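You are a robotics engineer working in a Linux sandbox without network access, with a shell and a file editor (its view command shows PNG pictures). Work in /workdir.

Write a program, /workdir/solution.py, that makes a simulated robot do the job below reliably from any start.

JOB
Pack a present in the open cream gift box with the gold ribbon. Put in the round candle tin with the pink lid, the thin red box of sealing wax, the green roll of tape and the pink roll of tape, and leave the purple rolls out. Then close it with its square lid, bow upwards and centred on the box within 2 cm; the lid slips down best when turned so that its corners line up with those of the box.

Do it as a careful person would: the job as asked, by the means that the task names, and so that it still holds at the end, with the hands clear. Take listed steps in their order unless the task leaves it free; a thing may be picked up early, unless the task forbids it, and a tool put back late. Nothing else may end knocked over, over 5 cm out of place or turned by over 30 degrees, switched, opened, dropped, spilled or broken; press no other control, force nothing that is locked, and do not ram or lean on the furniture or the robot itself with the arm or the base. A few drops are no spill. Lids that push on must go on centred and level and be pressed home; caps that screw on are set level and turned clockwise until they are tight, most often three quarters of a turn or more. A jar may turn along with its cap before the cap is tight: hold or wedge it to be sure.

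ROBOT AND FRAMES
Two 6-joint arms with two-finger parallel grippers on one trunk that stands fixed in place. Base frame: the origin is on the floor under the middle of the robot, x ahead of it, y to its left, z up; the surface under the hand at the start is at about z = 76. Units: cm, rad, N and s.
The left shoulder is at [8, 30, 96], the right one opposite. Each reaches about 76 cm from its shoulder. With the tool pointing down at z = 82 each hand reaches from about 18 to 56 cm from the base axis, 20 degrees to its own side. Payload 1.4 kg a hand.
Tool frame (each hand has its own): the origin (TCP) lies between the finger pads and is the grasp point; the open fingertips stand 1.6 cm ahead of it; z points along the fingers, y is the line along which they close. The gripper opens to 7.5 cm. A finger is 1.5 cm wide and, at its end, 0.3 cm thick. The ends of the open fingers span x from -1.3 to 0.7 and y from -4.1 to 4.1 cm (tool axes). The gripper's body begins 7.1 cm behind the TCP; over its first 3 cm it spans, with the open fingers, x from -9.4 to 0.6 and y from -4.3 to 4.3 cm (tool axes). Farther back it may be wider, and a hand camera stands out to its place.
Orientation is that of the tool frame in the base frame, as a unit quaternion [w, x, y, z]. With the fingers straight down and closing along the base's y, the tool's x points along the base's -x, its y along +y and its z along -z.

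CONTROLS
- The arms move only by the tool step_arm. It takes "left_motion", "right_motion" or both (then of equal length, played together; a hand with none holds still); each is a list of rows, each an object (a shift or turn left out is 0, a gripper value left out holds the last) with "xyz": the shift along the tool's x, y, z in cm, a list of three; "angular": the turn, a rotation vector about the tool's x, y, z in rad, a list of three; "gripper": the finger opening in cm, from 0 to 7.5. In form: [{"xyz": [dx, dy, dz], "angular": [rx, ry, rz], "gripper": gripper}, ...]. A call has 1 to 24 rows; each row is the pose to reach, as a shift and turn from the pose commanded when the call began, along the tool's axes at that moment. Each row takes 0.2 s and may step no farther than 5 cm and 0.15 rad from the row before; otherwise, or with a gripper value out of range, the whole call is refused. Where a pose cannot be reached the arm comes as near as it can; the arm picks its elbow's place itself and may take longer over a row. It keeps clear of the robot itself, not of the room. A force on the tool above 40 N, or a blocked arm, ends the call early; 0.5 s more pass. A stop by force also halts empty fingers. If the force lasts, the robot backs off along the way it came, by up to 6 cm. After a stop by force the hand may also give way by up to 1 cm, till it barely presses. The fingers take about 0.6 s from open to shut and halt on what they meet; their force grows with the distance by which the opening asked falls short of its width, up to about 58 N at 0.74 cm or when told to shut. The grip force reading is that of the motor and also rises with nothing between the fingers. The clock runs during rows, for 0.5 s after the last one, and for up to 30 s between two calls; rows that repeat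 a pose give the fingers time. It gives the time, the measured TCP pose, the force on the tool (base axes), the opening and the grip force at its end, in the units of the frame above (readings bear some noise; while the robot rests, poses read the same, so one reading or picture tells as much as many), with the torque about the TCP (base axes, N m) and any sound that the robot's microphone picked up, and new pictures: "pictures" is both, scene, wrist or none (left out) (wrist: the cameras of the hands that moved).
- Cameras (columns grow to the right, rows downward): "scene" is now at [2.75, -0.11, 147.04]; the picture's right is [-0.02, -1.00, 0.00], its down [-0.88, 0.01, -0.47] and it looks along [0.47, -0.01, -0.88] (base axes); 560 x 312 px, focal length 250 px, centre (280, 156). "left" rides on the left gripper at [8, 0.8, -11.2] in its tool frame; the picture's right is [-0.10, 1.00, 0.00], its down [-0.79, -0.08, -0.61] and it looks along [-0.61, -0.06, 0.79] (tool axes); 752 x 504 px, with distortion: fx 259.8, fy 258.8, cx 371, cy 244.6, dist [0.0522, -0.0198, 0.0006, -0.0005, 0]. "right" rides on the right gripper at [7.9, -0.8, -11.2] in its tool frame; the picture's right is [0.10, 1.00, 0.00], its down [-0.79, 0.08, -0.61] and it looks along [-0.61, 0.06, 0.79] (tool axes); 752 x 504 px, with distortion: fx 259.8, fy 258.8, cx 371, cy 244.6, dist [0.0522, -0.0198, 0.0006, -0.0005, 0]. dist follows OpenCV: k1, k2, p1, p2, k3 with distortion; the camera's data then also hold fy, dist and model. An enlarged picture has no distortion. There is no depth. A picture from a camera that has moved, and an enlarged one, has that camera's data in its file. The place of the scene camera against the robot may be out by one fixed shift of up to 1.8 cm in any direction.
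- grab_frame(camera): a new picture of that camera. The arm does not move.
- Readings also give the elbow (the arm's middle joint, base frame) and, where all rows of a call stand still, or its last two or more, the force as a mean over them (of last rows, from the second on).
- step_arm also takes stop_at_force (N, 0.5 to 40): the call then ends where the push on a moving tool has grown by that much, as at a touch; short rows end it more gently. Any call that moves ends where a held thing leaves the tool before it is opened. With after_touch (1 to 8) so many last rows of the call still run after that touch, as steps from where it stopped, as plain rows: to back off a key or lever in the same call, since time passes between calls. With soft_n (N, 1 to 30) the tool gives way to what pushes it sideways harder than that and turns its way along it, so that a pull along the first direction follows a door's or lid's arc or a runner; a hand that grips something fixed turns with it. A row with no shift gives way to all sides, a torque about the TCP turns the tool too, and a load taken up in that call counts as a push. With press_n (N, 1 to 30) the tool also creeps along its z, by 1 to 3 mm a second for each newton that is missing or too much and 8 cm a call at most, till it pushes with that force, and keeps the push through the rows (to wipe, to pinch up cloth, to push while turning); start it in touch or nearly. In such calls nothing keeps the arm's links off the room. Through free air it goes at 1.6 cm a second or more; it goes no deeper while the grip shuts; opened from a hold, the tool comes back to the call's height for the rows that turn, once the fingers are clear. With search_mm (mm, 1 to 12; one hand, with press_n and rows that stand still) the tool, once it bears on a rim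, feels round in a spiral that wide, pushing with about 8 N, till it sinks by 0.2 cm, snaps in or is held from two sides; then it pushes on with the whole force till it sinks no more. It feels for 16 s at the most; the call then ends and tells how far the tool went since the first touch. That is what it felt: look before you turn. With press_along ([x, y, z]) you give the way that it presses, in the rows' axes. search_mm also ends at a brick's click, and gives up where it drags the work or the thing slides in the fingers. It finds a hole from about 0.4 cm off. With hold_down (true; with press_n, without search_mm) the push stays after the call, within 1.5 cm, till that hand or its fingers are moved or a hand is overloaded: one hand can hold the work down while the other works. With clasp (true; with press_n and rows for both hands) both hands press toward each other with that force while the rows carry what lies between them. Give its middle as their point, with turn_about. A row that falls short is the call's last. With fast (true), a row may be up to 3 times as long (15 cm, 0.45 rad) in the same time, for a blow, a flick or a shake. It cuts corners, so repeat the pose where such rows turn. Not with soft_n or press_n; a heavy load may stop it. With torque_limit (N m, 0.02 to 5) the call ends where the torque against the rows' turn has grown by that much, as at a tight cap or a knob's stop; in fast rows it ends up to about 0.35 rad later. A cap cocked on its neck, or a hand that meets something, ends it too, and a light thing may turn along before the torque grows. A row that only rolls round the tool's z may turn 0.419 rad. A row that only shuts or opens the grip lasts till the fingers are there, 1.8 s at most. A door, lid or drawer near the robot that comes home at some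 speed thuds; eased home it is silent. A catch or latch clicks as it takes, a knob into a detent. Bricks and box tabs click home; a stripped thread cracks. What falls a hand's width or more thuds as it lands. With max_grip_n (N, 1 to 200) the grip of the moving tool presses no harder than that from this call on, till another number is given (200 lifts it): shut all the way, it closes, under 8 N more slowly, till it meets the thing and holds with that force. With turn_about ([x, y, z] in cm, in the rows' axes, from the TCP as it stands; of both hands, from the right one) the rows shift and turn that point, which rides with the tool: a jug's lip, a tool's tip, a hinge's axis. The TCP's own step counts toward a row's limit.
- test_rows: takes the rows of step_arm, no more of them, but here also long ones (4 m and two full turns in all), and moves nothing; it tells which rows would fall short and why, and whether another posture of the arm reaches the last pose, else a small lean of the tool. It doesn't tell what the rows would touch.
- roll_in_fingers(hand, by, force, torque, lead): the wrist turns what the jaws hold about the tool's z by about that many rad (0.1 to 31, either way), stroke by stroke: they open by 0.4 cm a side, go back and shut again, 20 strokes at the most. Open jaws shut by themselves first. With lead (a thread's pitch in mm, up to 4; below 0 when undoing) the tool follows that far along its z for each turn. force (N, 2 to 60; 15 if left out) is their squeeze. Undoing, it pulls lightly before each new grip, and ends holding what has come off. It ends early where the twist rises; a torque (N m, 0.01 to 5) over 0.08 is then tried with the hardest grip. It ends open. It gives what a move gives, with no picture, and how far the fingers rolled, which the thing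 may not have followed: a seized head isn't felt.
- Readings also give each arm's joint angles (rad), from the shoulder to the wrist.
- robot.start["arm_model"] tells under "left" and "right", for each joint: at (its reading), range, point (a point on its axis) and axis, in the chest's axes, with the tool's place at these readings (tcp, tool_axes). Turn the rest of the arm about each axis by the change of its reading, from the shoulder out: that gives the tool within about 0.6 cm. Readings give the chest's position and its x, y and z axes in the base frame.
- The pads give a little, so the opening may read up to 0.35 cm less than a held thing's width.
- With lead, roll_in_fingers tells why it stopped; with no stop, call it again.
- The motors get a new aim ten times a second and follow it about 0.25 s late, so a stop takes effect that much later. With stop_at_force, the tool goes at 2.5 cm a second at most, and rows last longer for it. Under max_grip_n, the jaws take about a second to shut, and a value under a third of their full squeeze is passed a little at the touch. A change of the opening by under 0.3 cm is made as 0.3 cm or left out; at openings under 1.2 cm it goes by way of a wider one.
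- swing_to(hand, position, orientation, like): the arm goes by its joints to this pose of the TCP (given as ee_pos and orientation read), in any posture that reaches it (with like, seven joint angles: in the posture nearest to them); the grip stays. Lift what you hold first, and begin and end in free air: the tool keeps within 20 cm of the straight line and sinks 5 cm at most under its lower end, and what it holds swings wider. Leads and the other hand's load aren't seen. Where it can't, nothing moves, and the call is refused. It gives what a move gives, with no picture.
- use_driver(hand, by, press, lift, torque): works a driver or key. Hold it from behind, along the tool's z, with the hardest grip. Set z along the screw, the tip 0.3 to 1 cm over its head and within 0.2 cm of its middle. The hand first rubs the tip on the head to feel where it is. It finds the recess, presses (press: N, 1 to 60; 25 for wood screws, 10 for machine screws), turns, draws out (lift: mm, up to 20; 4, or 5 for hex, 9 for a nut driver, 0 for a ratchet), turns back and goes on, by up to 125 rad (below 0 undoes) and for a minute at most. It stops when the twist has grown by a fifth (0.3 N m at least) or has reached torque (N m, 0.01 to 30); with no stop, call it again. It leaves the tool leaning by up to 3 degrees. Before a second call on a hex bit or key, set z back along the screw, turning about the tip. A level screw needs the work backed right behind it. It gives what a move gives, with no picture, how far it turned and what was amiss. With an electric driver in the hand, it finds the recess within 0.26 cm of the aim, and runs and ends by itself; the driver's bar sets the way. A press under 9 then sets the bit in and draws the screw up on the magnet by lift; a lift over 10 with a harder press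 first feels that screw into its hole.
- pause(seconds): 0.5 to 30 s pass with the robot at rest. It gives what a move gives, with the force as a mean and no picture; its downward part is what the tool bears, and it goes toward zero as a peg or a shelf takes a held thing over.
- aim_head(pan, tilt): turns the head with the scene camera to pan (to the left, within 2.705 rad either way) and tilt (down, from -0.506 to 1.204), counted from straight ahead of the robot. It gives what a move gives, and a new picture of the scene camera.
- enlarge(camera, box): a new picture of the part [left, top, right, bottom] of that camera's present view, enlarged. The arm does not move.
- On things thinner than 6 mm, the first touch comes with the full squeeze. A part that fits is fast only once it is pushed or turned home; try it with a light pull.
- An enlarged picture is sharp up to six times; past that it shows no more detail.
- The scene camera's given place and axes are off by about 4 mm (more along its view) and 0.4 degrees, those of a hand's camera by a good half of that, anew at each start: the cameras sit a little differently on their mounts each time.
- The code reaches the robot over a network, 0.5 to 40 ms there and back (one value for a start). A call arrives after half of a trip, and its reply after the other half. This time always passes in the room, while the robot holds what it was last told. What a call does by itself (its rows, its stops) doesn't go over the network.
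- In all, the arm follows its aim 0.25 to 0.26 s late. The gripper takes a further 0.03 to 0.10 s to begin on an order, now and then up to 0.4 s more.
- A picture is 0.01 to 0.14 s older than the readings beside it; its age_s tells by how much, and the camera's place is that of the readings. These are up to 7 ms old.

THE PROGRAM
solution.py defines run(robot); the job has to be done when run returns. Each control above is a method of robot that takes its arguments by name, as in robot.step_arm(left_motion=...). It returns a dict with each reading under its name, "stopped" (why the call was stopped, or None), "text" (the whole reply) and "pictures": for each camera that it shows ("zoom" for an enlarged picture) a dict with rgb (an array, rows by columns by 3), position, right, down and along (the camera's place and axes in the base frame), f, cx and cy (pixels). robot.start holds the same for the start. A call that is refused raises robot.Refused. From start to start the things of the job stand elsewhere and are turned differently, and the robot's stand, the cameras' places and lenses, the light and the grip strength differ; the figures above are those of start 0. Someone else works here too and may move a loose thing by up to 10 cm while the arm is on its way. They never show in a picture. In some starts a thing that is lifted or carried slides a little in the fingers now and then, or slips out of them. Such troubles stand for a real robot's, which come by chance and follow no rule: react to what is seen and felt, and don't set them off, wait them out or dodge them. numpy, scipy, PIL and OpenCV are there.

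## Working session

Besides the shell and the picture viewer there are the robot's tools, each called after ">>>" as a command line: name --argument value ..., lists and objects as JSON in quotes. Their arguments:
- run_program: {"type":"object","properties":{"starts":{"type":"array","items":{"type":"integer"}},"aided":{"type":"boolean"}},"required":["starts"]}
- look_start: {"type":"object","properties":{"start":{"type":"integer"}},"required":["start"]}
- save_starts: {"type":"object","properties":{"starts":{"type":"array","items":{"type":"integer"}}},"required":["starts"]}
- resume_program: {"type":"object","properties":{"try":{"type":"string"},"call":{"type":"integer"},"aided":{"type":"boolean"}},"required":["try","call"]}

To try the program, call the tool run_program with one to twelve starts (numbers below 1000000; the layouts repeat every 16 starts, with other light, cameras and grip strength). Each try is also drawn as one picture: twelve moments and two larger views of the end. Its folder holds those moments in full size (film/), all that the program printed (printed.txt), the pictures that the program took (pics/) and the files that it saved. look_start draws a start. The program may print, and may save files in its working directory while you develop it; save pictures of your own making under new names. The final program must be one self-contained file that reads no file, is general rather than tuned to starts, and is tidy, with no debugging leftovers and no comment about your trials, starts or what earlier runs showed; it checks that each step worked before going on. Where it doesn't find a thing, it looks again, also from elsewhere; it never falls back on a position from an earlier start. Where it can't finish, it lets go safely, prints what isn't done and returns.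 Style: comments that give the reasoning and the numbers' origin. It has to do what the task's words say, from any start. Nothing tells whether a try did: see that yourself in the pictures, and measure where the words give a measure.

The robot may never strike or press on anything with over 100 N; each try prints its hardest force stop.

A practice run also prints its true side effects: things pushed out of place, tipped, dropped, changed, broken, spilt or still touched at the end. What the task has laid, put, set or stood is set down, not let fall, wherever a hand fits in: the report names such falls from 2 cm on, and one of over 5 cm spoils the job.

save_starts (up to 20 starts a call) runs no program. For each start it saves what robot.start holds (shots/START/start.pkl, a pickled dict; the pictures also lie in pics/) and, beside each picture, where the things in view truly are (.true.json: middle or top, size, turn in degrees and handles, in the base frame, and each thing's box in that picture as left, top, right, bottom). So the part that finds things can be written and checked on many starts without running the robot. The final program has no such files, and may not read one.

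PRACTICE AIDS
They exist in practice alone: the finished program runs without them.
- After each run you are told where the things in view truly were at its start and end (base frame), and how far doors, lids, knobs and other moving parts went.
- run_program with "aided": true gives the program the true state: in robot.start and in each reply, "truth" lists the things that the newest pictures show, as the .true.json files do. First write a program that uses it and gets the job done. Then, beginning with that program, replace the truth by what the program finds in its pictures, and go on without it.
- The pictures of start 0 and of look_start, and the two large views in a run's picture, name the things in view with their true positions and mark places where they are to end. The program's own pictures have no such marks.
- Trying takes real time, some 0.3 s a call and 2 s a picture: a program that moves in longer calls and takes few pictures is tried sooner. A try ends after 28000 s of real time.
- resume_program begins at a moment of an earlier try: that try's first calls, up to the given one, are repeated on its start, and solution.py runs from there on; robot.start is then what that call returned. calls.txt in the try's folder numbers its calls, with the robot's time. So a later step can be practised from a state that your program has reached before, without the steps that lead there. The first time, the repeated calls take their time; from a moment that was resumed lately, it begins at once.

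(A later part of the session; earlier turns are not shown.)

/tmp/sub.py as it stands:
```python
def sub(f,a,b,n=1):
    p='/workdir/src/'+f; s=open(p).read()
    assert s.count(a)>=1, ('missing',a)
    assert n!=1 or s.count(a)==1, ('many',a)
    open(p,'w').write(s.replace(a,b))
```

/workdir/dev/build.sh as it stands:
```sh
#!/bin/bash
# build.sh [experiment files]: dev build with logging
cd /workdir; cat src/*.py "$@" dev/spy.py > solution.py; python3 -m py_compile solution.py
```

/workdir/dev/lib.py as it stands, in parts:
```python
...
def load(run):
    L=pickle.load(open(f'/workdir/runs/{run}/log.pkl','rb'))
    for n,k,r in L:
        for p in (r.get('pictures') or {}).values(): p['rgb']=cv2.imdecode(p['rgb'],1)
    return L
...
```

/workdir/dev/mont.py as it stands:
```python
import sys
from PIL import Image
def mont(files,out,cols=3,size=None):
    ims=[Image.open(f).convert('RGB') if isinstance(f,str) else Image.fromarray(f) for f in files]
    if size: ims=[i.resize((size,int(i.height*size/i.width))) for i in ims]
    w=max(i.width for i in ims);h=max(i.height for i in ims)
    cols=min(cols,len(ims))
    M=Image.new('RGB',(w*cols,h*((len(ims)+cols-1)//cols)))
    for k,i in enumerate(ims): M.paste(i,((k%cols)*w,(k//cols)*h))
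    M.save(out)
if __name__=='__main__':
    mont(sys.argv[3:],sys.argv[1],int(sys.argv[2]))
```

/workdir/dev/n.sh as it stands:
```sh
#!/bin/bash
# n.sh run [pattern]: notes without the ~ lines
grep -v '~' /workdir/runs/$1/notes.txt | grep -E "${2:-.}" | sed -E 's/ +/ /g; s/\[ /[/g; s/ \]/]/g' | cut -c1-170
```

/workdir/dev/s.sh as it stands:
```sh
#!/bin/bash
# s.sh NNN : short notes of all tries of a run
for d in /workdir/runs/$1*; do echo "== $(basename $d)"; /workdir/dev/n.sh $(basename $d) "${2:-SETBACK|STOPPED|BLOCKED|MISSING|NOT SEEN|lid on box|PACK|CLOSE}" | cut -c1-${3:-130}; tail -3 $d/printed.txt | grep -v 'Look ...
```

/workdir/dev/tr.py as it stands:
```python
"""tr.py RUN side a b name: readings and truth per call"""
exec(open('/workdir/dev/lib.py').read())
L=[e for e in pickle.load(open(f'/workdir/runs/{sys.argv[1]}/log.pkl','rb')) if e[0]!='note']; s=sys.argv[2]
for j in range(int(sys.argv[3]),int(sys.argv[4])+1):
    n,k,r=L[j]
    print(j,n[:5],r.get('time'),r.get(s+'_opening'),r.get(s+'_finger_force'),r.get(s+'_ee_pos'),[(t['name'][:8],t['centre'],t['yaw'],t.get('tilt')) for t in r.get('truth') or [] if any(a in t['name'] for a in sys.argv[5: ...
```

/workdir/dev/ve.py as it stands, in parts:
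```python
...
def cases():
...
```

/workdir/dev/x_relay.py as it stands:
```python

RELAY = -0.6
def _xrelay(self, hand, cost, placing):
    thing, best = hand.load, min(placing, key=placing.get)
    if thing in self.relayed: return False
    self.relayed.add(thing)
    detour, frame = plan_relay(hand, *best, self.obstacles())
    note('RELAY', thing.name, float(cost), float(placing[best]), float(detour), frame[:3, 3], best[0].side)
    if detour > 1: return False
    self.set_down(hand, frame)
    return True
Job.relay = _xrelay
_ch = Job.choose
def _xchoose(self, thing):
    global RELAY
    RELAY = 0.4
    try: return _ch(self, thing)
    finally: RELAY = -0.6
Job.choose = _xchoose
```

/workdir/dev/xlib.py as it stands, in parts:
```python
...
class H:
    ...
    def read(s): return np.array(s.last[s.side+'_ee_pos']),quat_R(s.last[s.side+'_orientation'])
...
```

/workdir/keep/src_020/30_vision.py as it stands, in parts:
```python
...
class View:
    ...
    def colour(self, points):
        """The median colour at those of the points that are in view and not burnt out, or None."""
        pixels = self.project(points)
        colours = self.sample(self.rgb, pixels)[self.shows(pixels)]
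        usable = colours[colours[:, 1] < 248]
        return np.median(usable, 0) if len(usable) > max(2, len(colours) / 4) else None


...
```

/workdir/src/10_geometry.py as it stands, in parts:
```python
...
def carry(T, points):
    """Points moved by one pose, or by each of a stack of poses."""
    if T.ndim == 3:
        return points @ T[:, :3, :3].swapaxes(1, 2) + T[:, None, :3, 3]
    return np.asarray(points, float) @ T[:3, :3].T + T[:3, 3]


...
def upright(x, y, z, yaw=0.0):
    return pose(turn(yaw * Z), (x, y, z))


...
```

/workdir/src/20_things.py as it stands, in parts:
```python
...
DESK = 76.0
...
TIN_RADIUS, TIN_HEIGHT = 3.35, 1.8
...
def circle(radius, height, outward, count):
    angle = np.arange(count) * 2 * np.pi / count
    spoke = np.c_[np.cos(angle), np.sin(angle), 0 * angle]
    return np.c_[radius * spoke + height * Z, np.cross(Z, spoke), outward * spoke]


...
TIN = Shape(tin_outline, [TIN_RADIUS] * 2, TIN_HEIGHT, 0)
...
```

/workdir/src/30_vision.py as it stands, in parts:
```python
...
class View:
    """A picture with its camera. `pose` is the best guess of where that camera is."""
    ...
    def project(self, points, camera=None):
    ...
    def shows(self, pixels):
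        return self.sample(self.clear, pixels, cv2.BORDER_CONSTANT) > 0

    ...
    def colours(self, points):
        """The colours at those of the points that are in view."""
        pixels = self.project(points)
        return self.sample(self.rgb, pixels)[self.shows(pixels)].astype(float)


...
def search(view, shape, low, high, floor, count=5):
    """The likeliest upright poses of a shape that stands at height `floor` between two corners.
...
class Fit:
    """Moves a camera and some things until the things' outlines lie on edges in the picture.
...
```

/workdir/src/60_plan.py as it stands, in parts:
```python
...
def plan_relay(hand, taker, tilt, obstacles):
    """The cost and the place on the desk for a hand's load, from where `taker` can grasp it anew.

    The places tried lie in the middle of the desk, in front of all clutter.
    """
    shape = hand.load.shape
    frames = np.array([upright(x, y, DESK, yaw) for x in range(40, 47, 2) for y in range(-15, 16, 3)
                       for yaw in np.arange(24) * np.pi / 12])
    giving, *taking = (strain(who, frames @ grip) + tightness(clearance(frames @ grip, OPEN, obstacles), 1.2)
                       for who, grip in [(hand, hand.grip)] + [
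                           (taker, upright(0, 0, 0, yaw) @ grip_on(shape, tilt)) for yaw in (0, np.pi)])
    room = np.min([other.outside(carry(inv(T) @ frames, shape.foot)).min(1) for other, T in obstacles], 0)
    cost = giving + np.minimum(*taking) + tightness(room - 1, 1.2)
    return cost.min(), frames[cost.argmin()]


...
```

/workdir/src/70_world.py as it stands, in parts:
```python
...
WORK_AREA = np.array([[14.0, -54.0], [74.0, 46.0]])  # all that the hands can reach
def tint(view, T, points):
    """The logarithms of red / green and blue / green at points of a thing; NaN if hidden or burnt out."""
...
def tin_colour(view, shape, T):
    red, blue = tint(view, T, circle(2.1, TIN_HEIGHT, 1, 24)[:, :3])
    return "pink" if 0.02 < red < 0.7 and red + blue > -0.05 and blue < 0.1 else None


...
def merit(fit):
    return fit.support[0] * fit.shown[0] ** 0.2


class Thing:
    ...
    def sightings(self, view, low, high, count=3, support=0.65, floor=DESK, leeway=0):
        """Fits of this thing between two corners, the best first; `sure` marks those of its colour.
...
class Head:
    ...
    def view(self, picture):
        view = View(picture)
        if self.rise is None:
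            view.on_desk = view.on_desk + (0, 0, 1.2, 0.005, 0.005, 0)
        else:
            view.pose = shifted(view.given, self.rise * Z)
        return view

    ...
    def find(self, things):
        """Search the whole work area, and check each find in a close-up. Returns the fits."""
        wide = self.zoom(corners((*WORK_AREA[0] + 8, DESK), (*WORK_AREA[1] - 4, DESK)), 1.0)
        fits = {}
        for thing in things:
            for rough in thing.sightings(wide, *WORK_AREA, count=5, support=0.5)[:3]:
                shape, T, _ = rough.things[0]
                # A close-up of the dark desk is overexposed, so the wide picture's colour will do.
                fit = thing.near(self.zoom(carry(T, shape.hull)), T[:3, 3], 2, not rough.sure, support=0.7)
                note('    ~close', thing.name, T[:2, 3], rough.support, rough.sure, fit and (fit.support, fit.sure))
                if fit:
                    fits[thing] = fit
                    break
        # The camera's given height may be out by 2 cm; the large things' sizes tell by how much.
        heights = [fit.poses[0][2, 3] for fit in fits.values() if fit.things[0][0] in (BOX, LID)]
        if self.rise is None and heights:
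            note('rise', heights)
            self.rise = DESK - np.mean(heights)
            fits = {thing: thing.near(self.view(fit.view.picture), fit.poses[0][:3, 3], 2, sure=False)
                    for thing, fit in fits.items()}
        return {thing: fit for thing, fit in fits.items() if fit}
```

```bash
cd /workdir && grep -h '~sight candle' runs/023_start1/notes.txt | sed -n 1,22p | cut -c1-130; echo; grep -H '~sight candle' runs/02[0-3]*/notes.txt | grep -v 023_start1/ | awk -F'[][]' '{split($4,a," "); if (a[2]>30) print}' | grep pink | cut -c1-140 | head -20; python3 dev/pp.py 023_start1:55,58,60,70; cat dev/pp.py
```

```text
[7]     ~sight candle tin [61.82 13.3  76.29] 0. 0.05 [1.] [1.] pink
[7]     ~sight candle tin [ 63.29 -58.    75.92] -0. 0.02 [0.61] [0.92] pink
[7]     ~sight candle tin [ 15.05 -42.86  76.2 ] -0. 0.01 [0.72] [0.38] pink
[7]     ~sight candle tin [36.49 -8.88 75.88] -0. 0.01 [0.42] [1.] pink
[7]     ~sight candle tin [57.39 47.15 76.19] -0. 0.04 [0.46] [1.] pink
[8]     ~sight candle tin [61.78 13.27 76.29] 0.02 0.27 [1.] [1.] pink
[11]     ~sight candle tin [61.46 13.19 76.  ] 0.02 0.05 [1.] [1.] pink
[38]     ~sight candle tin [61.15 13.37 75.99] -0.18 0.07 [0.94] [1.] pink
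[38]     ~sight candle tin [61.15 13.36 75.98] -0.17 0.07 [0.94] [1.] pink
[38]     ~sight candle tin [61.15 13.37 75.98] -0.17 0.07 [0.94] [1.] pink
[40]     ~sight candle tin [61.17 13.46 75.95] -0.05 0.04 [0.98] [1.] pink
[40]     ~sight candle tin [61.19 13.45 75.95] -0.1 0.1 [0.98] [1.] pink
[40]     ~sight candle tin [61.18 13.45 75.95] -0.11 0.1 [0.98] [1.] pink
[55]     ~sight candle tin [ 14.51 -42.85  76.  ] -0. 0. [0.88] [0.33] pink
[55]     ~sight candle tin [36.28 -8.84 76.  ] -0. 0. [0.38] [1.] pink
[55]     ~sight candle tin [56.29 45.12 76.  ] -0. 0. [0.67] [1.] pink
[55]     ~sight candle tin [57.89 46.85 76.  ] -0. 0. [0.65] [1.] pink
[55]     ~sight candle tin [55.69 35.33 76.  ] 0. 0.01 [0.56] [1.] pink
[56]     ~sight candle tin [57.46 45.46 76.08] -0. 0.1 [0.98] [1.] pink
[61]     ~sight candle tin [57.05 44.83 76.16] -0.03 0.05 [0.4] [1.] pink
[61]     ~sight candle tin [57.21 45.51 76.12] -0.02 0.04 [0.4] [1.] None
[61]     ~sight candle tin [57.06 44.83 76.15] -0.03 0.05 [0.4] [1.] pink

runs/020_start12/notes.txt:[7]     ~sight candle tin [45.27 44.52 76.01] 0. 0.02 [0.63] [0.9] pink
runs/020_start14/notes.txt:[7]     ~sight candle tin [56.02 50.15 76.29] -0. 0.03 [0.81] [0.56] pink
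runs/020_start17/notes.txt:[7]     ~sight candle tin [56.67 35.37 75.93] 0. 0.03 [0.56] [1.] pink
runs/020_start20/notes.txt:[7]     ~sight candle tin [49.84 46.28 76.43] -0. 0.01 [0.59] [0.81] pink
runs/020_start25/notes.txt:[7]     ~sight candle tin [55.22 49.37 76.11] -0. 0.02 [0.84] [0.65] pink
runs/021_start106/notes.txt:[7]     ~sight candle tin [54.77 46.34 75.8 ] 0. 0.03 [0.35] [1.] pink
runs/021_start108/notes.txt:[7]     ~sight candle tin [45.11 45.51 75.9 ] 0. 0.02 [0.62] [0.77] pink
runs/021_start108/notes.txt:[30]     ~sight candle tin [44.7  45.06 76.  ] 0. 0. [0.64] [0.81] pink
runs/022_start108/notes.txt:[7]     ~sight candle tin [45.07 45.46 75.95] 0. 0.01 [0.63] [0.73] pink
runs/022_start109/notes.txt:[7]     ~sight candle tin [45.44 45.21 76.57] -0. 0.02 [0.67] [0.81] pink
runs/022_start113/notes.txt:[7]     ~sight candle tin [54.88 46.65 75.84] 0. 0.04 [0.48] [1.] pink
runs/022_start113/notes.txt:[7]     ~sight candle tin [54.44 35.77 75.92] 0. 0.03 [0.6] [1.] pink
runs/022_start115/notes.txt:[7]     ~sight candle tin [50.76 44.79 76.17] -0. 0.02 [0.62] [1.] pink
runs/023_start3/notes.txt:[7]     ~sight candle tin [49.17 45.47 76.05] -0. 0.01 [0.6] [1.] pink
runs/023_start4/notes.txt:[7]     ~sight candle tin [51.64 45.03 76.06] -0. 0.04 [0.69] [1.] pink
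runs/023_start4/notes.txt:[54]     ~sight candle tin [51.63 44.95 76.  ] -0. 0.01 [0.69] [1.] pink
runs/023_start6/notes.txt:[7]     ~sight candle tin [54.04 40.57 75.9 ] 0. 0.03 [0.67] [1.] pink
runs/023_start6/notes.txt:[67]     ~sight candle tin [54.39 40.71 76.  ] 0. 0.01 [0.56] [1.] pink
runs/023_start6/notes.txt:[68]     ~sight candle tin [54.1  40.71 75.99] 0. 0. [0.27] [1.] pink
runs/023_start7/notes.txt:[7]     ~sight candle tin [44.84 34.62 75.89] -0. 0.01 [0.56] [1.] pink
"""pp.py run:call ... -> /tmp/a.png, pictures of several runs"""
exec(open('/workdir/dev/lib.py').read())
ims=[];C={}
for a in sys.argv[1:]:
    run,i=a.split(':'); run=glob.glob('/workdir/runs/'+run.replace('_','*_start'))[0].split('/')[-1]
    if run not in C: C[run]=[e for e in pickle.load(open(f'/workdir/runs/{run}/log.pkl','rb')) if e[0]!='note']
    for j in map(int,i.split(',')):
      for p in C[run][j][2]['pictures'].values():
        im=cv2.imdecode(p['rgb'],1)[...,::-1].copy(); im=cv2.resize(im,(520,int(520*im.shape[0]/im.shape[1]))); im=np.pad(im,((0,349-im.shape[0]),(0,0),(0,0)))
        cv2.putText(im,run[-7:]+':'+str(j),(5,25),0,.7,(0,255,255),2); ims.append(im)
c=min(3,len(ims))
while len(ims)%c: ims.append(ims[0]*0)
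cv2.imwrite('/tmp/a.png',np.vstack([np.hstack(ims[i:i+c]) for i in range(0,len(ims),c)]))Traceback (most recent call last):
  File "/workdir/dev/pp.py", line 5, in <module>
    run,i=a.split(':'); run=glob.glob('/workdir/runs/'+run.replace('_','*_start'))[0].split('/')[-1]
                            ~~~~~~~~~~~~~~~~~~~~~~~~~~~~~~~~~~~~~~~~~~~~~~~~~~~~~~^^^
IndexError: list index out of range
```

```bash
cd /workdir && python3 dev/pp.py 023_1:55,56,59,61,8,38
```

```text
(no output)
```

View /tmp/a.png

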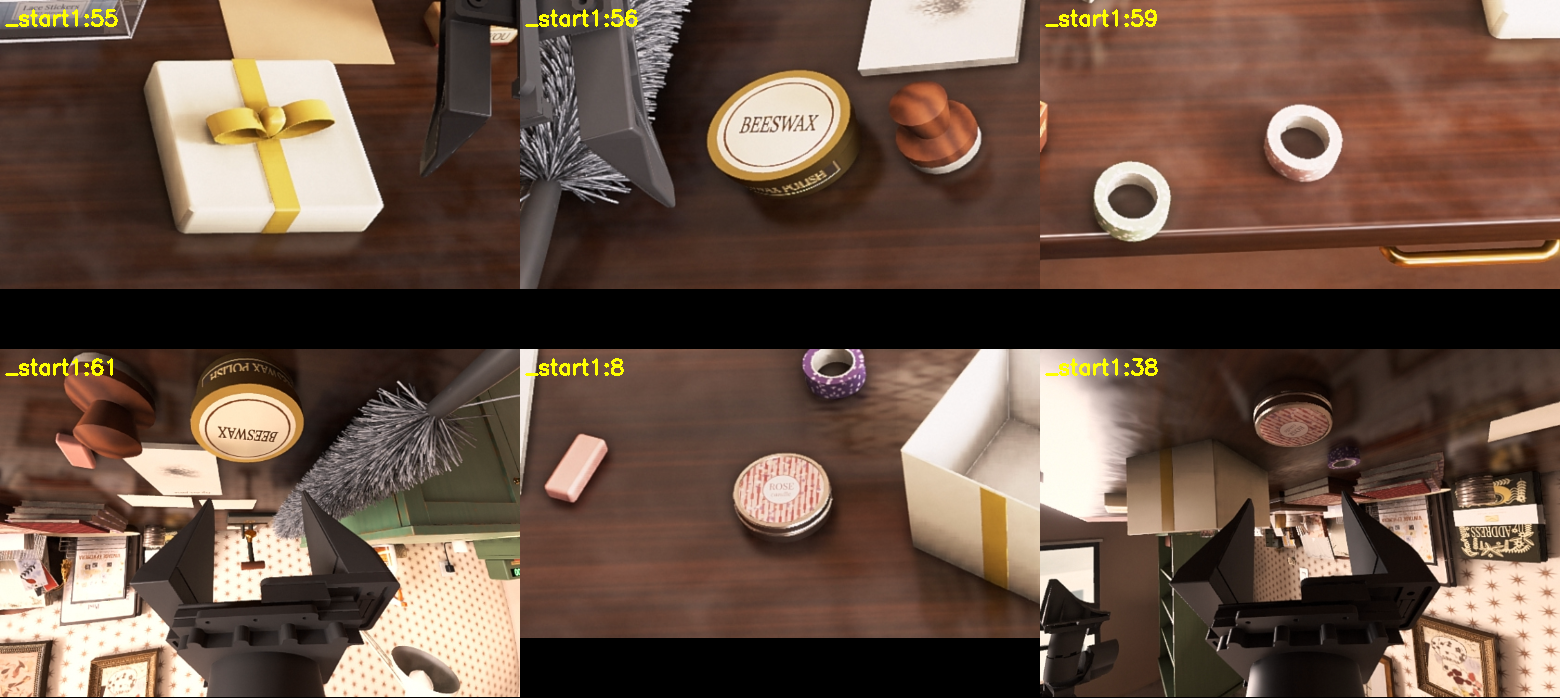

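```bash
cd /workdir && cat > /tmp/q.py <<'E'
exec(open('/workdir/dev/lib.py').read())
def feats(v,T):
    ring=lambda r: circle(r,TIN_HEIGHT,1,36)[:,:3]
    a=tint(v,T,ring(2.1)); c=v.colours(carry(T,np.vstack([ring(r) for r in (1.7,2.0,2.3)])))+5
    if len(c)<10: return None
    r,b=np.log(c[:,0]/c[:,1]),np.log(c[:,2]/c[:,1])
    o=tint(v,T,ring(3.55))
    return [*a,np.percentile(r,75),np.percentile(r+b,75),np.percentile(r+2*b,75),*o,np.median(c[:,1])]
R={'true':[],'polish':[]}; ims={'true':[],'polish':[]}
for d in sorted(glob.glob('/workdir/runs/02[0-3]*')):
    L=pickle.load(open(d+'/log.pkl','rb'))
    t=[t for t in L[0][2]['truth'] if t['name']=='rose tin lid'][0]; tin=np.array(t['centre'][:2])
    for n,k,r in L[:14]:
        if n=='enlarge':
            p=dict(r['pictures']['zoom']); p['rgb']=cv2.imdecode(p['rgb'],1); v=View(p); v.on_desk=v.on_desk+(0,0,1.2,.005,.005,0)
            for key,at in (('true',tin+(1,0)),('polish',tin+(-3.5,32.5))):
                if not v.shows(v.project(carry(upright(*at,76),TIN.hull))).all(): continue
                g=search(v,TIN,at-3,at+3,DESK,2)
                if not g: continue
                f=max((Fit(v,[(TIN,T,v.on_desk)]) for T in g),key=merit)
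                if f.support[0]>.5: R[key].append([p['f'],f.support[0]]+feats(v,f.poses[0]))
for k,r in R.items():
    r=np.array(r)
    for m in (r[:,0]<700,r[:,0]>=700):
        if m.any(): print(k,m.sum()); print(np.nanpercentile(r[m],[0,10,50,90,100],axis=0))
__name__='x'
exec(open('/workdir/dev/ve.py').read())
for key in ('candle tin','candle tin*'):
    r=[feats(v,Fit(v,[(sh,T,v.on_desk)]).poses[0]) for run,i,v,n,sh,T,el in cases() if n==key]
    r=np.array([x for x in r if x]); print(key,len(r)); print(np.nanpercentile(r,[0,10,50,90,100],axis=0))
E
python3 /tmp/q.py
```

```text
true 42
[[445.8    0.94   0.05  -0.16   0.06  -0.01  -0.1    0.27  -0.4  153.  ]
 [446.93   0.96   0.1   -0.14   0.14   0.07  -0.03   0.29  -0.31 166.65]
 [448.05   1.     0.23  -0.11   0.26   0.15   0.03   0.35  -0.26 182.5 ]
 [449.     1.     0.29  -0.05   0.32   0.19   0.08   0.41  -0.21 218.9 ]
 [449.3    1.     0.34  -0.02   0.37   0.21   0.09   0.46  -0.19 244.  ]]
true 82
[[ 701.2     0.96    0.12   -0.17    0.18    0.1    -0.01    0.23   -0.33  138.  ]
 [ 801.69    0.98    0.17   -0.14    0.25    0.14    0.03    0.25   -0.25  158.  ]
 [1146.3     1.      0.27   -0.11    0.32    0.21    0.08    0.3    -0.18  178.25]
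 [1442.51    1.      0.32   -0.06    0.4     0.26    0.14    0.37   -0.14  214.4 ]
 [1551.6     1.      0.38   -0.03    0.48    0.31    0.2     0.44   -0.13  237.5 ]]
polish 8
[[446.7    0.56   0.    -0.2    0.02  -0.08  -0.17   0.04  -0.29 224.  ]
 [447.05   0.59   0.02  -0.16   0.02  -0.06  -0.17   0.07  -0.26 234.15]
 [448.1    0.64   0.05  -0.1    0.06  -0.04  -0.11   0.12  -0.19 240.5 ]
 [448.55   0.69   0.09  -0.07   0.09  -0.02  -0.09   0.17  -0.15 249.7 ]
 [448.9    0.71   0.1   -0.07   0.1   -0.01  -0.06   0.17  -0.11 256.  ]]
polish 7
[[1154.      0.96    0.04   -0.11    0.     -0.07   -0.15    0.04   -0.12  253.  ]
 [1182.92    0.96    0.04   -0.11    0.     -0.04   -0.1     0.04   -0.12  256.6 ]
 [1261.9     1.      0.04   -0.11    0.     -0.     -0.01    0.04   -0.12  259.  ]
 [1384.32    1.      0.04   -0.11    0.02    0.      0.      0.04   -0.12  260.  ]
 [1538.4     1.      0.04   -0.11    0.04    0.      0.      0.04   -0.12  260.  ]]
candle tin 13
[[  0.3   -0.18   0.36   0.24   0.09   0.22  -0.36  85.5 ]
 [  0.31  -0.17   0.37   0.26   0.1    0.23  -0.32  92.2 ]
 [  0.37  -0.13   0.39   0.28   0.16   0.3   -0.17 103.  ]
 [  0.42  -0.11   0.45   0.31   0.19   0.4   -0.12 130.  ]
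 [  0.47  -0.08   0.53   0.35   0.21   0.43  -0.11 139.5 ]]
candle tin* 24
[[  0.21  -0.23   0.27   0.15  -0.01   0.07  -0.15  54.  ]
 [  0.25  -0.17   0.31   0.22   0.09   0.09  -0.14  72.65]
 [  0.32  -0.12   0.36   0.24   0.12   0.13  -0.12 112.  ]
 [  0.36  -0.09   0.38   0.26   0.16   0.17  -0.05 143.4 ]
 [  0.37  -0.08   0.4    0.28   0.2    0.18  -0.03 193.5 ]]
```

```bash
cd /workdir && awk -F'[][]' '$2>=275 && $2<=324' runs/023_start4/notes.txt | grep -v '~' | cut -c1-150 | grep -v settle; python3 dev/tr.py 023_start4 right 286 323 'gift box' 'box lid' | cut -c1-200 | grep -v grab_
```

```text
[275] survey gift box [50.56  1.03] 6.62 [1.]
[275] survey lid [ 49.26 -27.15] 124.66 [1.]
[275] PACK lid right 40. 0.07 0.03
[277]   spot gift box [50.48  1.13 76.  ] [-0.08  0.1  -0.  ] 0.16 [0.98] [0.73]
[279]   spot lid [ 49.2  -27.17  75.91] [-0.06 -0.02 -0.09] 0.09 [0.91] [0.7]
[281]   spot lid [ 49.18 -27.03  75.88] [-0.02  0.14 -0.03] 0.16 [0.87] [0.78]
[285] shut lid 1.76 17.9
[286]   hold [ 0.1   0.05 -0.13] [2.27 0.05 2.23] [0.92] [0.94] 1.76
[288]   hold [ 0.01 -0.04 -0.02] [0.89 0.   0.74] [0.92] [0.94] 1.75
[290]   hold [ 0.   -0.01  0.01] [-0.13 -0.05  0.13] [0.73] [0.93] 1.75
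[293] lid step [-0.15 -0.05  0.1 ]
[296] lid step [-0.04  0.02 -0.05]
[299] lid step [-0.02 -0.01  0.06]
[301]   hold [ 0.32  0.1  -0.17] [-3.96  2.83 -1.89] [0.69] [0.95] 1.57
[301] lid sunk [0.19 0.24 1.06 0.04 0.03 0.07]
[301] SETBACK the lid caught on the rim
[307] survey gift box [51.84  2.56] 10.5 [1.]
[309]   hold [ 0.   -0.02  0.  ] [ 0.09 -0.03 -0.16] [0.67] [0.95] 1.57
[314] lid step [-0.01 -0.05 -0.1 ]
[317] lid step [ 0.04 -0.06 -0.04]
[319] lid step [-0.03  0.15 -0.12]
[321]   hold [ 0.   -0.01 -0.  ] [ 0.22  0.02 -0.03] [0.72] [0.95] 1.57
[321] lid sunk [ 0.03  0.03  0.53  0.   -0.01  0.01]
[323] lid seated [ 0.62 -0.23  0.18]
287 step_ 431.1 1.75 16.9 [47.31, -26.15, 84.27] [('gift box', [48.9, 1.1, 80.8], 97.0, 0), ('box lid', [47.4, -27.1, 81.3], 120.0, 1)] []
289 step_ 435.8 1.75 16.9 [46.41, -0.09, 95.85] [('gift box', [48.9, 1.1, 80.8], 97.0, 0), ('box lid', [47.9, -0.4, 92.4], -175.0, 11)] []
291 step_ 436.6 1.75 16.4 [46.26, -0.0, 93.85] [('gift box', [48.9, 1.1, 80.8], 97.0, 0), ('box lid', [47.8, -0.4, 90.5], -174.0, 10)] []
292 step_ 437.3 1.75 16.5 [46.39, -0.03, 94.07] [('gift box', [48.9, 1.1, 80.8], 97.0, 0), ('box lid', [47.9, -0.3, 90.5], -174.0, 11)] []
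293 step_ 439.0 1.75 15.8 [46.23, -0.09, 92.5] [('gift box', [48.9, 1.1, 80.8], 97.0, 0), ('box lid', [47.7, -0.4, 89.1], -174.0, 11)] []
294 step_ 440.7 1.75 16.3 [46.05, 1.19, 91.87] [('gift box', [48.9, 1.1, 80.8], 96.0, 0), ('box lid', [47.6, 0.7, 88.4], -174.0, 10)] []
295 step_ 441.4 1.75 15.8 [46.11, 1.28, 92.05] [('gift box', [48.9, 1.2, 80.8], 96.0, 0), ('box lid', [47.6, 0.8, 88.5], -174.0, 10)] []
296 step_ 442.7 1.57 16.2 [46.15, 1.55, 92.36] [('gift box', [48.9, 1.5, 80.8], 96.0, 0), ('box lid', [47.6, 1.1, 88.7], -172.0, 11)] []
297 step_ 444.4 1.57 16.2 [47.43, 1.91, 92.46] [('gift box', [49.2, 2.1, 80.8], 98.0, 0), ('box lid', [48.7, 1.7, 88.9], -171.0, 11)] []
298 step_ 445.1 1.57 16.1 [47.53, 1.77, 92.35] [('gift box', [49.2, 2.1, 80.8], 98.0, 0), ('box lid', [48.8, 1.6, 88.8], -171.0, 11)] []
299 step_ 445.8 1.57 15.8 [47.71, 1.68, 92.47] [('gift box', [49.4, 2.0, 80.8], 99.0, 0), ('box lid', [49.1, 1.4, 88.9], -171.0, 11)] []
300 step_ 449.0 1.57 16.5 [49.32, 3.26, 91.2] [('gift box', [50.2, 2.6, 80.8], 100.0, 0), ('box lid', [50.4, 2.5, 87.8], -170.0, 3)] []
302 pause 450.5 1.57 16.6 [49.33, 3.26, 91.2] [('gift box', [50.2, 2.6, 80.8], 100.0, 0), ('box lid', [50.4, 2.5, 87.8], -170.0, 3)] []
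303 step_ 452.1 1.57 16.6 [49.2, 3.26, 93.21] [('gift box', [50.2, 2.6, 80.8], 100.0, 0), ('box lid', [50.2, 2.5, 89.6], -169.0, 3)] []
304 step_ 456.8 1.57 16.5 [36.59, -42.61, 96.71] [('gift box', [50.2, 2.6, 80.8], 100.0, 0), ('box lid', [35.9, -41.9, 94.0], 165.0, 31)] []
305 aim_h 457.8 1.57 16.8 [36.59, -42.61, 96.71] [('gift box', [50.2, 2.6, 80.8], 100.0, 0), ('box lid', [35.9, -41.9, 94.0], 165.0, 31)] []
306 enlar None None None None [('gift box', [50.2, 2.6, 80.8], 100.0, 0), ('box lid', [35.9, -41.9, 94.0], 165.0, 31)] []
307 enlar None None None None [('gift box', [50.2, 2.6, 80.8], 100.0, 0), ('box lid', [35.9, -41.9, 94.0], 165.0, 31)] []
308 step_ 462.9 1.57 16.7 [47.07, 4.7, 95.43] [('gift box', [50.2, 2.6, 80.8], 100.0, 0), ('box lid', [48.7, 3.6, 92.1], -168.0, 11)] []
310 step_ 463.7 1.57 16.7 [47.09, 4.45, 93.65] [('gift box', [50.2, 2.6, 80.8], 100.0, 0), ('box lid', [48.6, 3.5, 90.3], -169.0, 11)] []
311 step_ 464.4 1.57 16.2 [47.2, 4.29, 93.48] [('gift box', [50.2, 2.6, 80.8], 100.0, 0), ('box lid', [48.7, 3.4, 90.0], -169.0, 11)] []
312 step_ 465.1 1.57 16.4 [47.24, 4.55, 94.09] [('gift box', [50.2, 2.6, 80.8], 100.0, 0), ('box lid', [48.8, 3.6, 90.6], -169.0, 11)] []
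313 step_ 466.8 1.57 16.3 [47.17, 4.77, 92.58] [('gift box', [50.2, 2.6, 80.8], 100.0, 0), ('box lid', [48.9, 3.7, 89.2], -169.0, 11)] []
314 step_ 467.6 1.57 16.3 [47.25, 4.57, 92.26] [('gift box', [50.2, 2.6, 80.8], 100.0, 0), ('box lid', [48.8, 3.6, 88.9], -169.0, 11)] []
315 step_ 469.3 1.57 16.2 [48.32, 4.83, 91.92] [('gift box', [50.3, 2.6, 80.8], 100.0, 0), ('box lid', [49.8, 3.9, 88.5], -169.0, 11)] []
316 step_ 470.0 1.57 16.7 [48.64, 4.76, 92.03] [('gift box', [50.6, 2.7, 80.8], 100.0, 0), ('box lid', [50.1, 3.9, 88.6], -169.0, 11)] []
317 step_ 470.7 1.57 16.3 [48.83, 4.83, 92.32] [('gift box', [50.8, 2.7, 80.8], 100.0, 0), ('box lid', [50.3, 3.9, 88.8], -169.0, 11)] []
318 step_ 472.2 1.57 16.4 [49.11, 3.66, 92.25] [('gift box', [51.0, 2.6, 80.9], 101.0, 0), ('box lid', [50.6, 2.9, 88.7], -169.0, 10)] []
319 step_ 472.9 1.57 16.8 [49.06, 3.5, 92.24] [('gift box', [51.0, 2.5, 80.8], 101.0, 0), ('box lid', [50.5, 2.7, 88.7], -169.0, 11)] []
320 step_ 476.1 1.57 15.9 [50.68, 2.36, 90.67] [('gift box', [51.6, 2.0, 80.8], 101.0, 0), ('box lid', [51.6, 1.8, 87.2], -169.0, 0)] []
322 step_ 477.8 1.57 16.3 [50.12, 2.9, 89.38] [('gift box', [51.5, 1.9, 80.8], 100.0, 0), ('box lid', [51.4, 1.9, 85.9], -170.0, 2)] []
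323 step_ 478.5 1.57 16.7 [49.91, 3.1, 89.34] [('gift box', [51.3, 2.0, 80.8], 100.0, 0), ('box lid', [51.2, 2.1, 85.9], -171.0, 1)] []
```

```bash
cd /workdir && cat > /tmp/e.py <<'E'
exec(open('/tmp/sub.py').read())
sub('70_world.py','''    red, blue = tint(view, T, circle(2.1, TIN_HEIGHT, 1, 24)[:, :3])
    return "pink" if 0.02 < red < 0.7 and red + blue > -0.05 and blue < 0.1 else None
''','''    """On the label's stripes red and blue add up to over 0.1; on the polish tin's cream label, to under 0."""
    colours = view.colours(carry(T, np.vstack([circle(r, TIN_HEIGHT, 1, 36)[:, :3] for r in (1.7, 2.0, 2.3)]))) + 5
    if len(colours) < 10:
        return None
    red, blue = np.log(colours[:, [0, 2]] / colours[:, 1:2]).T
    return "pink" if np.percentile(red + blue, 75) > 0.05 and np.median(red) < 0.7 and np.median(blue) < 0.1 else None
''')
sub('70_world.py','''            for rough in thing.sightings(wide, *WORK_AREA, count=5, support=0.5)[:3]:
''','''            # In the wide picture an outline tells more than a colour.
            for rough in sorted(thing.sightings(wide, *WORK_AREA, count=5, support=0.5),
                                key=lambda fit: -merit(fit) - 0.2 * fit.sure)[:3]:
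''')
E
python3 /tmp/e.py; dev/build.sh dev/x_relay.py
```

```text
(no output)
```

>>> run_program --starts '[8,9,10,13]' --aided true

```text
start 8: the program ran to its end; ended at 489 s after 293 calls; force stops 0; side effects: none; picture: runs/024_start8/film.png
truly, at the start (base frame, cm): rose candle tin middle [50.0, 13.0, 76.8], turned -90.0 degrees; gift box middle [39.0, -10.4, 80.8], turned 53.0 degrees; sealing wax box middle [42.1, 16.5, 78.3], turned -171.0 degrees; washi tape roll middle [24.6, 13.2, 76.7], turned 91.0 degrees; washi tape roll middle [25.8, -12.7, 76.7], turned -68.0 degrees; box lid middle [34.0, -33.2, 78.6], turned -24.0 degrees; polishing block middle [45.0, 35.0, 78.6], turned -90.0 degrees; sticker pack middle [54.6, -25.5, 81.7], turned -90.0 degrees; polish tin lid middle [45.0, 44.5, 78.3], turned -90.0 degrees; eraser middle [53.5, 27.5, 76.6], turned -20.0 degrees; beeswax polish tin middle [45.0, 44.5, 77.3], turned -90.0 degrees; sticker pack middle [57.4, -25.0, 81.9], turned -90.0 degrees; sticker pack middle [58.8, -24.5, 82.1], turned -90.0 degrees; rose tin lid middle [50.0, 13.0, 77.4], turned -90.0 degrees; sticker pack middle [60.2, -23.7, 81.7], turned -90.0 degrees; tape drawer middle [43.0, -31.0, 65.9], slid to 0.0 (shut 0.0, open 30.0)
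truly, at the end (base frame, cm): gift box middle [39.3, -10.2, 80.8], turned 53.0 degrees; sealing wax box middle [40.1, -8.2, 78.7], turned -105.0 degrees; washi tape roll middle [38.2, -13.0, 79.0], turned 70.0 degrees; washi tape roll middle [38.2, -12.7, 80.5], turned 121.0 degrees; box lid middle [39.2, -10.2, 85.7], turned 53.0 degrees; polish tin lid middle [45.0, 44.5, 78.3], turned -90.0 degrees; beeswax polish tin middle [45.0, 44.5, 77.3], turned -90.0 degrees; polishing block middle [45.0, 35.0, 78.6], turned -90.0 degrees; duster middle [48.5, 57.5, 80.6], turned 0.0 degrees; kraft card middle [55.0, -47.0, 76.0], turned -93.0 degrees; sticker pack middle [54.6, -25.5, 81.7], turned -90.0 degrees; eraser middle [53.5, 27.5, 76.6], turned -20.0 degrees; tester pad middle [58.8, 37.0, 76.3], turned -86.0 degrees; sticker pack middle [57.4, -25.0, 81.9], turned -90.0 degrees; wooden rubber stamp middle [54.0, -60.0, 79.9], turned -90.0 degrees; sticker pack middle [58.8, -24.5, 82.1], turned -90.0 degrees
truly, parts that move: tape drawer slides from 0 (shut) to 300 (open) mm: 0 at the start, 0 to 0 on the way, 0 at the end; card drawer slides from 0 (shut) to 300 (open) mm: 0 at the start, 0 to 0 on the way, 0 at the end; bow notebook cover turns from 0 (shut) to 180 (open) degrees: -0 at the start, -0 to -0 on the way, -0 at the end
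Looking again: the green tape isn't where it was
Done: the four presents are in the box and its lid is on.

start 9: the program ran to its end; ended at 477 s after 299 calls; force stops 0; side effects: none; picture: runs/024_start9/film.png
truly, at the start (base frame, cm): gift box middle [57.9, 2.3, 80.8], turned -99.0 degrees; sealing wax box middle [46.9, 23.7, 78.3], turned -85.0 degrees; washi tape roll middle [38.5, 4.9, 76.7], turned -109.0 degrees; washi tape roll middle [38.8, -7.6, 76.7], turned -34.0 degrees; box lid middle [46.1, -33.6, 78.6], turned -166.0 degrees; polishing block middle [55.0, 40.0, 78.6], turned -90.0 degrees; rose tin lid middle [60.0, 18.0, 77.4], turned -90.0 degrees; card drawer middle [53.0, 28.3, 65.9], slid to 0.0 (shut 0.0, open 30.0); tape drawer middle [53.0, -26.0, 65.9], slid to 0.0 (shut 0.0, open 30.0); polish tin lid middle [55.0, 49.5, 78.3], turned -90.0 degrees; eraser middle [63.5, 32.5, 76.6], turned -20.0 degrees; beeswax polish tin middle [55.0, 49.5, 77.3], turned -90.0 degrees; sticker pack middle [64.6, -20.5, 81.7], turned -90.0 degrees; sticker pack middle [67.4, -20.0, 81.9], turned -90.0 degrees; kraft card middle [65.0, -42.0, 76.0], turned -93.0 degrees; sticker pack middle [68.8, -19.5, 82.1], turned -90.0 degrees
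truly, at the end (base frame, cm): gift box middle [58.0, 1.6, 80.8], turned -100.0 degrees; box lid middle [57.9, 1.6, 85.7], turned 170.0 degrees; polishing block middle [55.0, 40.0, 78.6], turned -90.0 degrees; polish tin lid middle [55.0, 49.5, 78.3], turned -90.0 degrees; beeswax polish tin middle [55.0, 49.5, 77.3], turned -90.0 degrees; duster middle [58.5, 62.5, 80.6], turned 0.0 degrees; eraser middle [63.5, 32.5, 76.6], turned -20.0 degrees; kraft card middle [65.0, -42.0, 76.0], turned -93.0 degrees; wooden rubber stamp middle [64.0, -55.0, 79.9], turned -90.0 degrees; card drawer middle [53.0, 28.3, 65.9], slid to 0.0 (shut 0.0, open 30.0); tester pad middle [68.8, 42.0, 76.3], turned -86.0 degrees; sticker pack middle [64.6, -20.5, 81.7], turned -90.0 degrees; tape drawer middle [53.0, -26.0, 65.9], slid to 0.0 (shut 0.0, open 30.0); sticker pack middle [67.4, -20.0, 81.9], turned -90.0 degrees; sticker pack middle [68.8, -19.5, 82.1], turned -90.0 degrees; sticker pack middle [70.2, -18.7, 81.7], turned -90.0 degrees
truly, parts that move: card drawer slides from 0 (shut) to 300 (open) mm: 0 at the start, 0 to 0 on the way, 0 at the end; tape drawer slides from 0 (shut) to 300 (open) mm: 0 at the start, 0 to 0 on the way, 0 at the end; bow notebook cover turns from 0 (shut) to 180 (open) degrees: -0 at the start, -0 to -0 on the way, -0 at the end
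Looking again: the green tape has been moved
Done: the four presents are in the box and its lid is on.

start 10: the program ran to its end; ended at 448 s after 281 calls; force stops 0; side effects: none; picture: runs/024_start10/film.png
truly, at the start (base frame, cm): gift box middle [52.8, -6.9, 80.8], turned 96.0 degrees; sealing wax box middle [47.8, 10.7, 78.3], turned 128.0 degrees; washi tape roll middle [35.5, 4.3, 76.7], turned 120.0 degrees; washi tape roll middle [40.4, -9.5, 76.7], turned -115.0 degrees; box lid middle [40.5, -28.9, 78.6], turned 54.0 degrees; polishing block middle [55.0, 35.0, 78.6], turned -90.0 degrees; polish tin lid middle [55.0, 44.5, 78.3], turned -90.0 degrees; beeswax polish tin middle [55.0, 44.5, 77.3], turned -90.0 degrees; tape drawer middle [53.0, -31.0, 65.9], slid to 0.0 (shut 0.0, open 30.0); sticker pack middle [64.6, -25.5, 81.7], turned -90.0 degrees; eraser middle [63.5, 27.5, 76.6], turned -20.0 degrees; card drawer middle [53.0, 23.3, 65.9], slid to 0.0 (shut 0.0, open 30.0); sticker pack middle [67.4, -25.0, 81.9], turned -90.0 degrees; rose tin lid middle [60.0, 13.0, 77.4], turned -90.0 degrees; sticker pack middle [68.8, -24.5, 82.1], turned -90.0 degrees; duster middle [58.5, 57.5, 80.6], turned 0.0 degrees
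truly, at the end (base frame, cm): rose candle tin middle [55.2, -4.0, 77.2], turned -44.0 degrees; gift box middle [53.3, -6.6, 80.8], turned 97.0 degrees; sealing wax box middle [53.1, -8.9, 78.7], turned 85.0 degrees; washi tape roll middle [53.7, -4.3, 79.0], turned 135.0 degrees; washi tape roll middle [53.9, -3.7, 80.5], turned -66.0 degrees; box lid middle [53.3, -6.7, 85.7], turned 7.0 degrees; polish tin lid middle [55.0, 44.5, 78.3], turned -90.0 degrees; beeswax polish tin middle [55.0, 44.5, 77.3], turned -90.0 degrees; polishing block middle [55.0, 35.0, 78.6], turned -90.0 degrees; duster middle [58.5, 57.5, 80.6], turned 0.0 degrees; kraft card middle [65.0, -47.0, 76.0], turned -93.0 degrees; sticker pack middle [64.6, -25.5, 81.7], turned -90.0 degrees; eraser middle [63.5, 27.5, 76.6], turned -20.0 degrees; wooden rubber stamp middle [64.0, -60.0, 79.9], turned -90.0 degrees; tape drawer middle [53.0, -31.0, 65.9], slid to 0.0 (shut 0.0, open 30.0); tester pad middle [68.8, 37.0, 76.3], turned -86.0 degrees
truly, parts that move: tape drawer slides from 0 (shut) to 300 (open) mm: 0 at the start, 0 to 0 on the way, 0 at the end; card drawer slides from 0 (shut) to 300 (open) mm: 0 at the start, 0 to 0 on the way, 0 at the end; bow notebook cover turns from 0 (shut) to 180 (open) degrees: -0 at the start, -0 to -0 on the way, -0 at the end
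Done: the four presents are in the box and its lid is on.

start 13: the program ran to its end; ended at 460 s after 275 calls; force stops 0; side effects: none; picture: runs/024_start13/film.png
truly, at the start (base frame, cm): rose candle tin middle [50.0, 13.0, 76.8], turned -90.0 degrees; gift box middle [49.4, -1.6, 80.8], turned 62.0 degrees; sealing wax box middle [41.0, 21.6, 78.3], turned -80.0 degrees; washi tape roll middle [34.9, -2.1, 76.7], turned 44.0 degrees; washi tape roll middle [25.9, -16.7, 76.7], turned 159.0 degrees; box lid middle [36.4, -40.0, 78.6], turned -43.0 degrees; polishing block middle [45.0, 35.0, 78.6], turned -90.0 degrees; sticker pack middle [54.6, -25.5, 81.7], turned -90.0 degrees; polish tin lid middle [45.0, 44.5, 78.3], turned -90.0 degrees; eraser middle [53.5, 27.5, 76.6], turned -20.0 degrees; sticker pack middle [57.4, -25.0, 81.9], turned -90.0 degrees; beeswax polish tin middle [45.0, 44.5, 77.3], turned -90.0 degrees; sticker pack middle [58.8, -24.5, 82.1], turned -90.0 degrees; sticker pack middle [60.2, -23.7, 81.7], turned -90.0 degrees; rose tin lid middle [50.0, 13.0, 77.4], turned -90.0 degrees; tape drawer middle [43.0, -31.0, 65.9], slid to 0.0 (shut 0.0, open 30.0)
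truly, at the end (base frame, cm): gift box middle [50.1, -1.4, 80.8], turned 62.0 degrees; sealing wax box middle [52.1, -2.7, 78.7], turned -43.0 degrees; washi tape roll middle [49.2, -0.1, 79.0], turned 23.0 degrees; washi tape roll middle [49.5, -0.1, 80.5], turned -180.0 degrees; box lid middle [50.1, -1.5, 85.7], turned 62.0 degrees; polish tin lid middle [45.0, 44.5, 78.3], turned -90.0 degrees; polishing block middle [45.0, 35.0, 78.6], turned -90.0 degrees; beeswax polish tin middle [45.0, 44.5, 77.3], turned -90.0 degrees; duster middle [48.5, 57.5, 80.6], turned 0.0 degrees; kraft card middle [55.0, -47.0, 76.0], turned -93.0 degrees; sticker pack middle [54.6, -25.5, 81.7], turned -90.0 degrees; wooden rubber stamp middle [54.0, -60.0, 79.9], turned -90.0 degrees; eraser middle [53.5, 27.5, 76.6], turned -20.0 degrees; tester pad middle [58.8, 37.0, 76.3], turned -86.0 degrees; sticker pack middle [57.4, -25.0, 81.9], turned -90.0 degrees; sticker pack middle [58.8, -24.5, 82.1], turned -90.0 degrees
truly, parts that move: tape drawer slides from 0 (shut) to 300 (open) mm: 0 at the start, 0 to 0 on the way, 0 at the end; card drawer slides from 0 (shut) to 300 (open) mm: 0 at the start, 0 to 0 on the way, 0 at the end
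Done: the four presents are in the box and its lid is on.
```

```bash
cd /workdir; dev/s.sh 024 'RELAY|SETBACK|BLOCKED|NOT SEEN|MISSING|in box' 120; cat dev/end.py; python3 dev/end.py 024
```

```text
== 024_start10
[45] RELAY candle tin 0.01 -0.06 0.42 [40. 15. 76.] right
[79] in box candle tin [2.33 2.37 -0.17] 0.78 [0.96] [1.]
[93] RELAY sealing wax 0.13 0.13 0.01 [44. 15. 76.] right
[128] in box sealing wax [0.14 -2.46 -0.22] 0.81 [0.77] [1.]
[139] RELAY green tape 0.08 0.06 0. [40. 15. 76.] right
[176] in box green tape [0.62 2.19 2.35] 0.22 [0.98] [1.]
[187] RELAY pink tape 0.04 0.03 0. [40. 15. 76.] right
[222] in box pink tape [0.9 2.8 3.37] 1.4 [1.] [1.]
[237] RELAY lid -0.12 -0.02 0. [40. 15. 76.] right
Done: the four presents are in the box and its lid is on.
== 024_start13
[46] RELAY candle tin -0.05 -0.06 0.15 [40. -15. 76.] right
[83] in box candle tin [2.13 2.03 0.03] 0.5 [0.96] [1.]
[94] RELAY sealing wax 0.19 0.13 0.16 [40. 15. 76.] right
[131] in box sealing wax [-0.17 -2.3 0.08] 0.78 [1.] [0.85]
[142] RELAY green tape 0.18 0.12 0.1 [40. 15. 76.] left
[175] in box green tape [0.79 1.73 2.21] 0.07 [0.96] [1.]
[186] RELAY pink tape 0.07 0.06 0.18 [40. 15. 76.] left
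[222] in box pink tape [0.82 1.2 3.71] 0.28 [1.] [1.]
[235] RELAY lid -0.11 -0.01 0.32 [40. -15. 76.] right
Done: the four presents are in the box and its lid is on.
== 024_start8
[49] RELAY candle tin -0.07 -0.05 0.18 [46. 3. 76.] left
[87] in box candle tin [-2.3 -2.37 -0.35] 2.02 [1.] [1.]
[100] RELAY sealing wax 0.13 0.11 0.06 [42. 9. 76.] right
[140] in box sealing wax [2.05 0.61 -0.12] 0.78 [0.71] [1.]
[156] RELAY green tape 0.12 0.09 0.47 [40. 6. 76.] left
[166] SETBACK the green tape isn't where it was
[206] in box green tape [-2.95 -0.9 1.68] 0.94 [0.94] [1.]
[220] RELAY pink tape 0.34 0.04 0. [46. 15. 76.] left
[260] in box pink tape [-2.71 -0.62 3.73] 0.21 [1.] [1.]
[274] RELAY lid -0.12 -0.09 1.48 [40. 6. 76.] right
Done: the four presents are in the box and its lid is on.
== 024_start9
[47] RELAY candle tin -0.03 -0.06 0.1 [46. -15. 76.] left
[79] in box candle tin [-2.21 -2.7 -0.21] 0.19 [0.83] [1.]
[89] RELAY sealing wax 0.22 0.23 0.03 [42. 15. 76.] left
[124] in box sealing wax [2.1 0.06 0.21] 0.43 [0.63] [1.]
[129] SETBACK the green tape has been moved
[151] RELAY green tape 0.18 0.17 0. [40. 15. 76.] left
[188] in box green tape [-2.82 -2.1 1.59] 0.78 [1.] [1.]
[201] RELAY pink tape 0.09 0.09 0. [40. -12. 76.] left
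[240] in box pink tape [-3.33 -2.18 3.74] 0.61 [1.] [1.]
[256] RELAY lid -0.12 0.02 0. [40. -15. 76.] left
Done: the four presents are in the box and its lid is on.
"""end.py NNN: one line a try, from the aided logs: where things truly ended"""
exec(open('/workdir/dev/lib.py').read())
for d in sorted(glob.glob('/workdir/runs/'+sys.argv[1]+'*')):
    try: L=pickle.load(open(d+'/log.pkl','rb'))
    except Exception as e: print(d,e); continue
    out=[]; box=None
    for n,k,r in L:
        for t in r.get('truth') or []:
            if t['name']=='gift box': box=t
    for t in [r for n,k,r in L if r.get('truth')][-1]['truth']:
        if t['name']=='box lid': out.append('lid %s t%d'%(np.round(np.array(t['centre'])-box['centre'],1),t['tilt']))
    print(d[-10:],*out,open(d+'/printed.txt').read().strip().split('\n')[-1][:60])
24_start10 lid [ 0.  -0.1  4.9] t0 Done: the four presents are in the box and its lid is on.
24_start13 lid [ 0.  -0.1  4.9] t0 Done: the four presents are in the box and its lid is on.
024_start8 lid [-0.1  0.   4.9] t0 Done: the four presents are in the box and its lid is on.
024_start9 lid [-0.1  0.   4.9] t0 Done: the four presents are in the box and its lid is on.
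```

```bash
cd /workdir && sed -i 's/for x in range(40, 47, 2) for y in range(-15, 16, 3)/for x in (40, 42, 44) for y in range(-15, 16, 3)/' src/60_plan.py && dev/build.sh && rm -rf keep/src_024 && cp -r src keep/src_024
```

```text
(no output)
```

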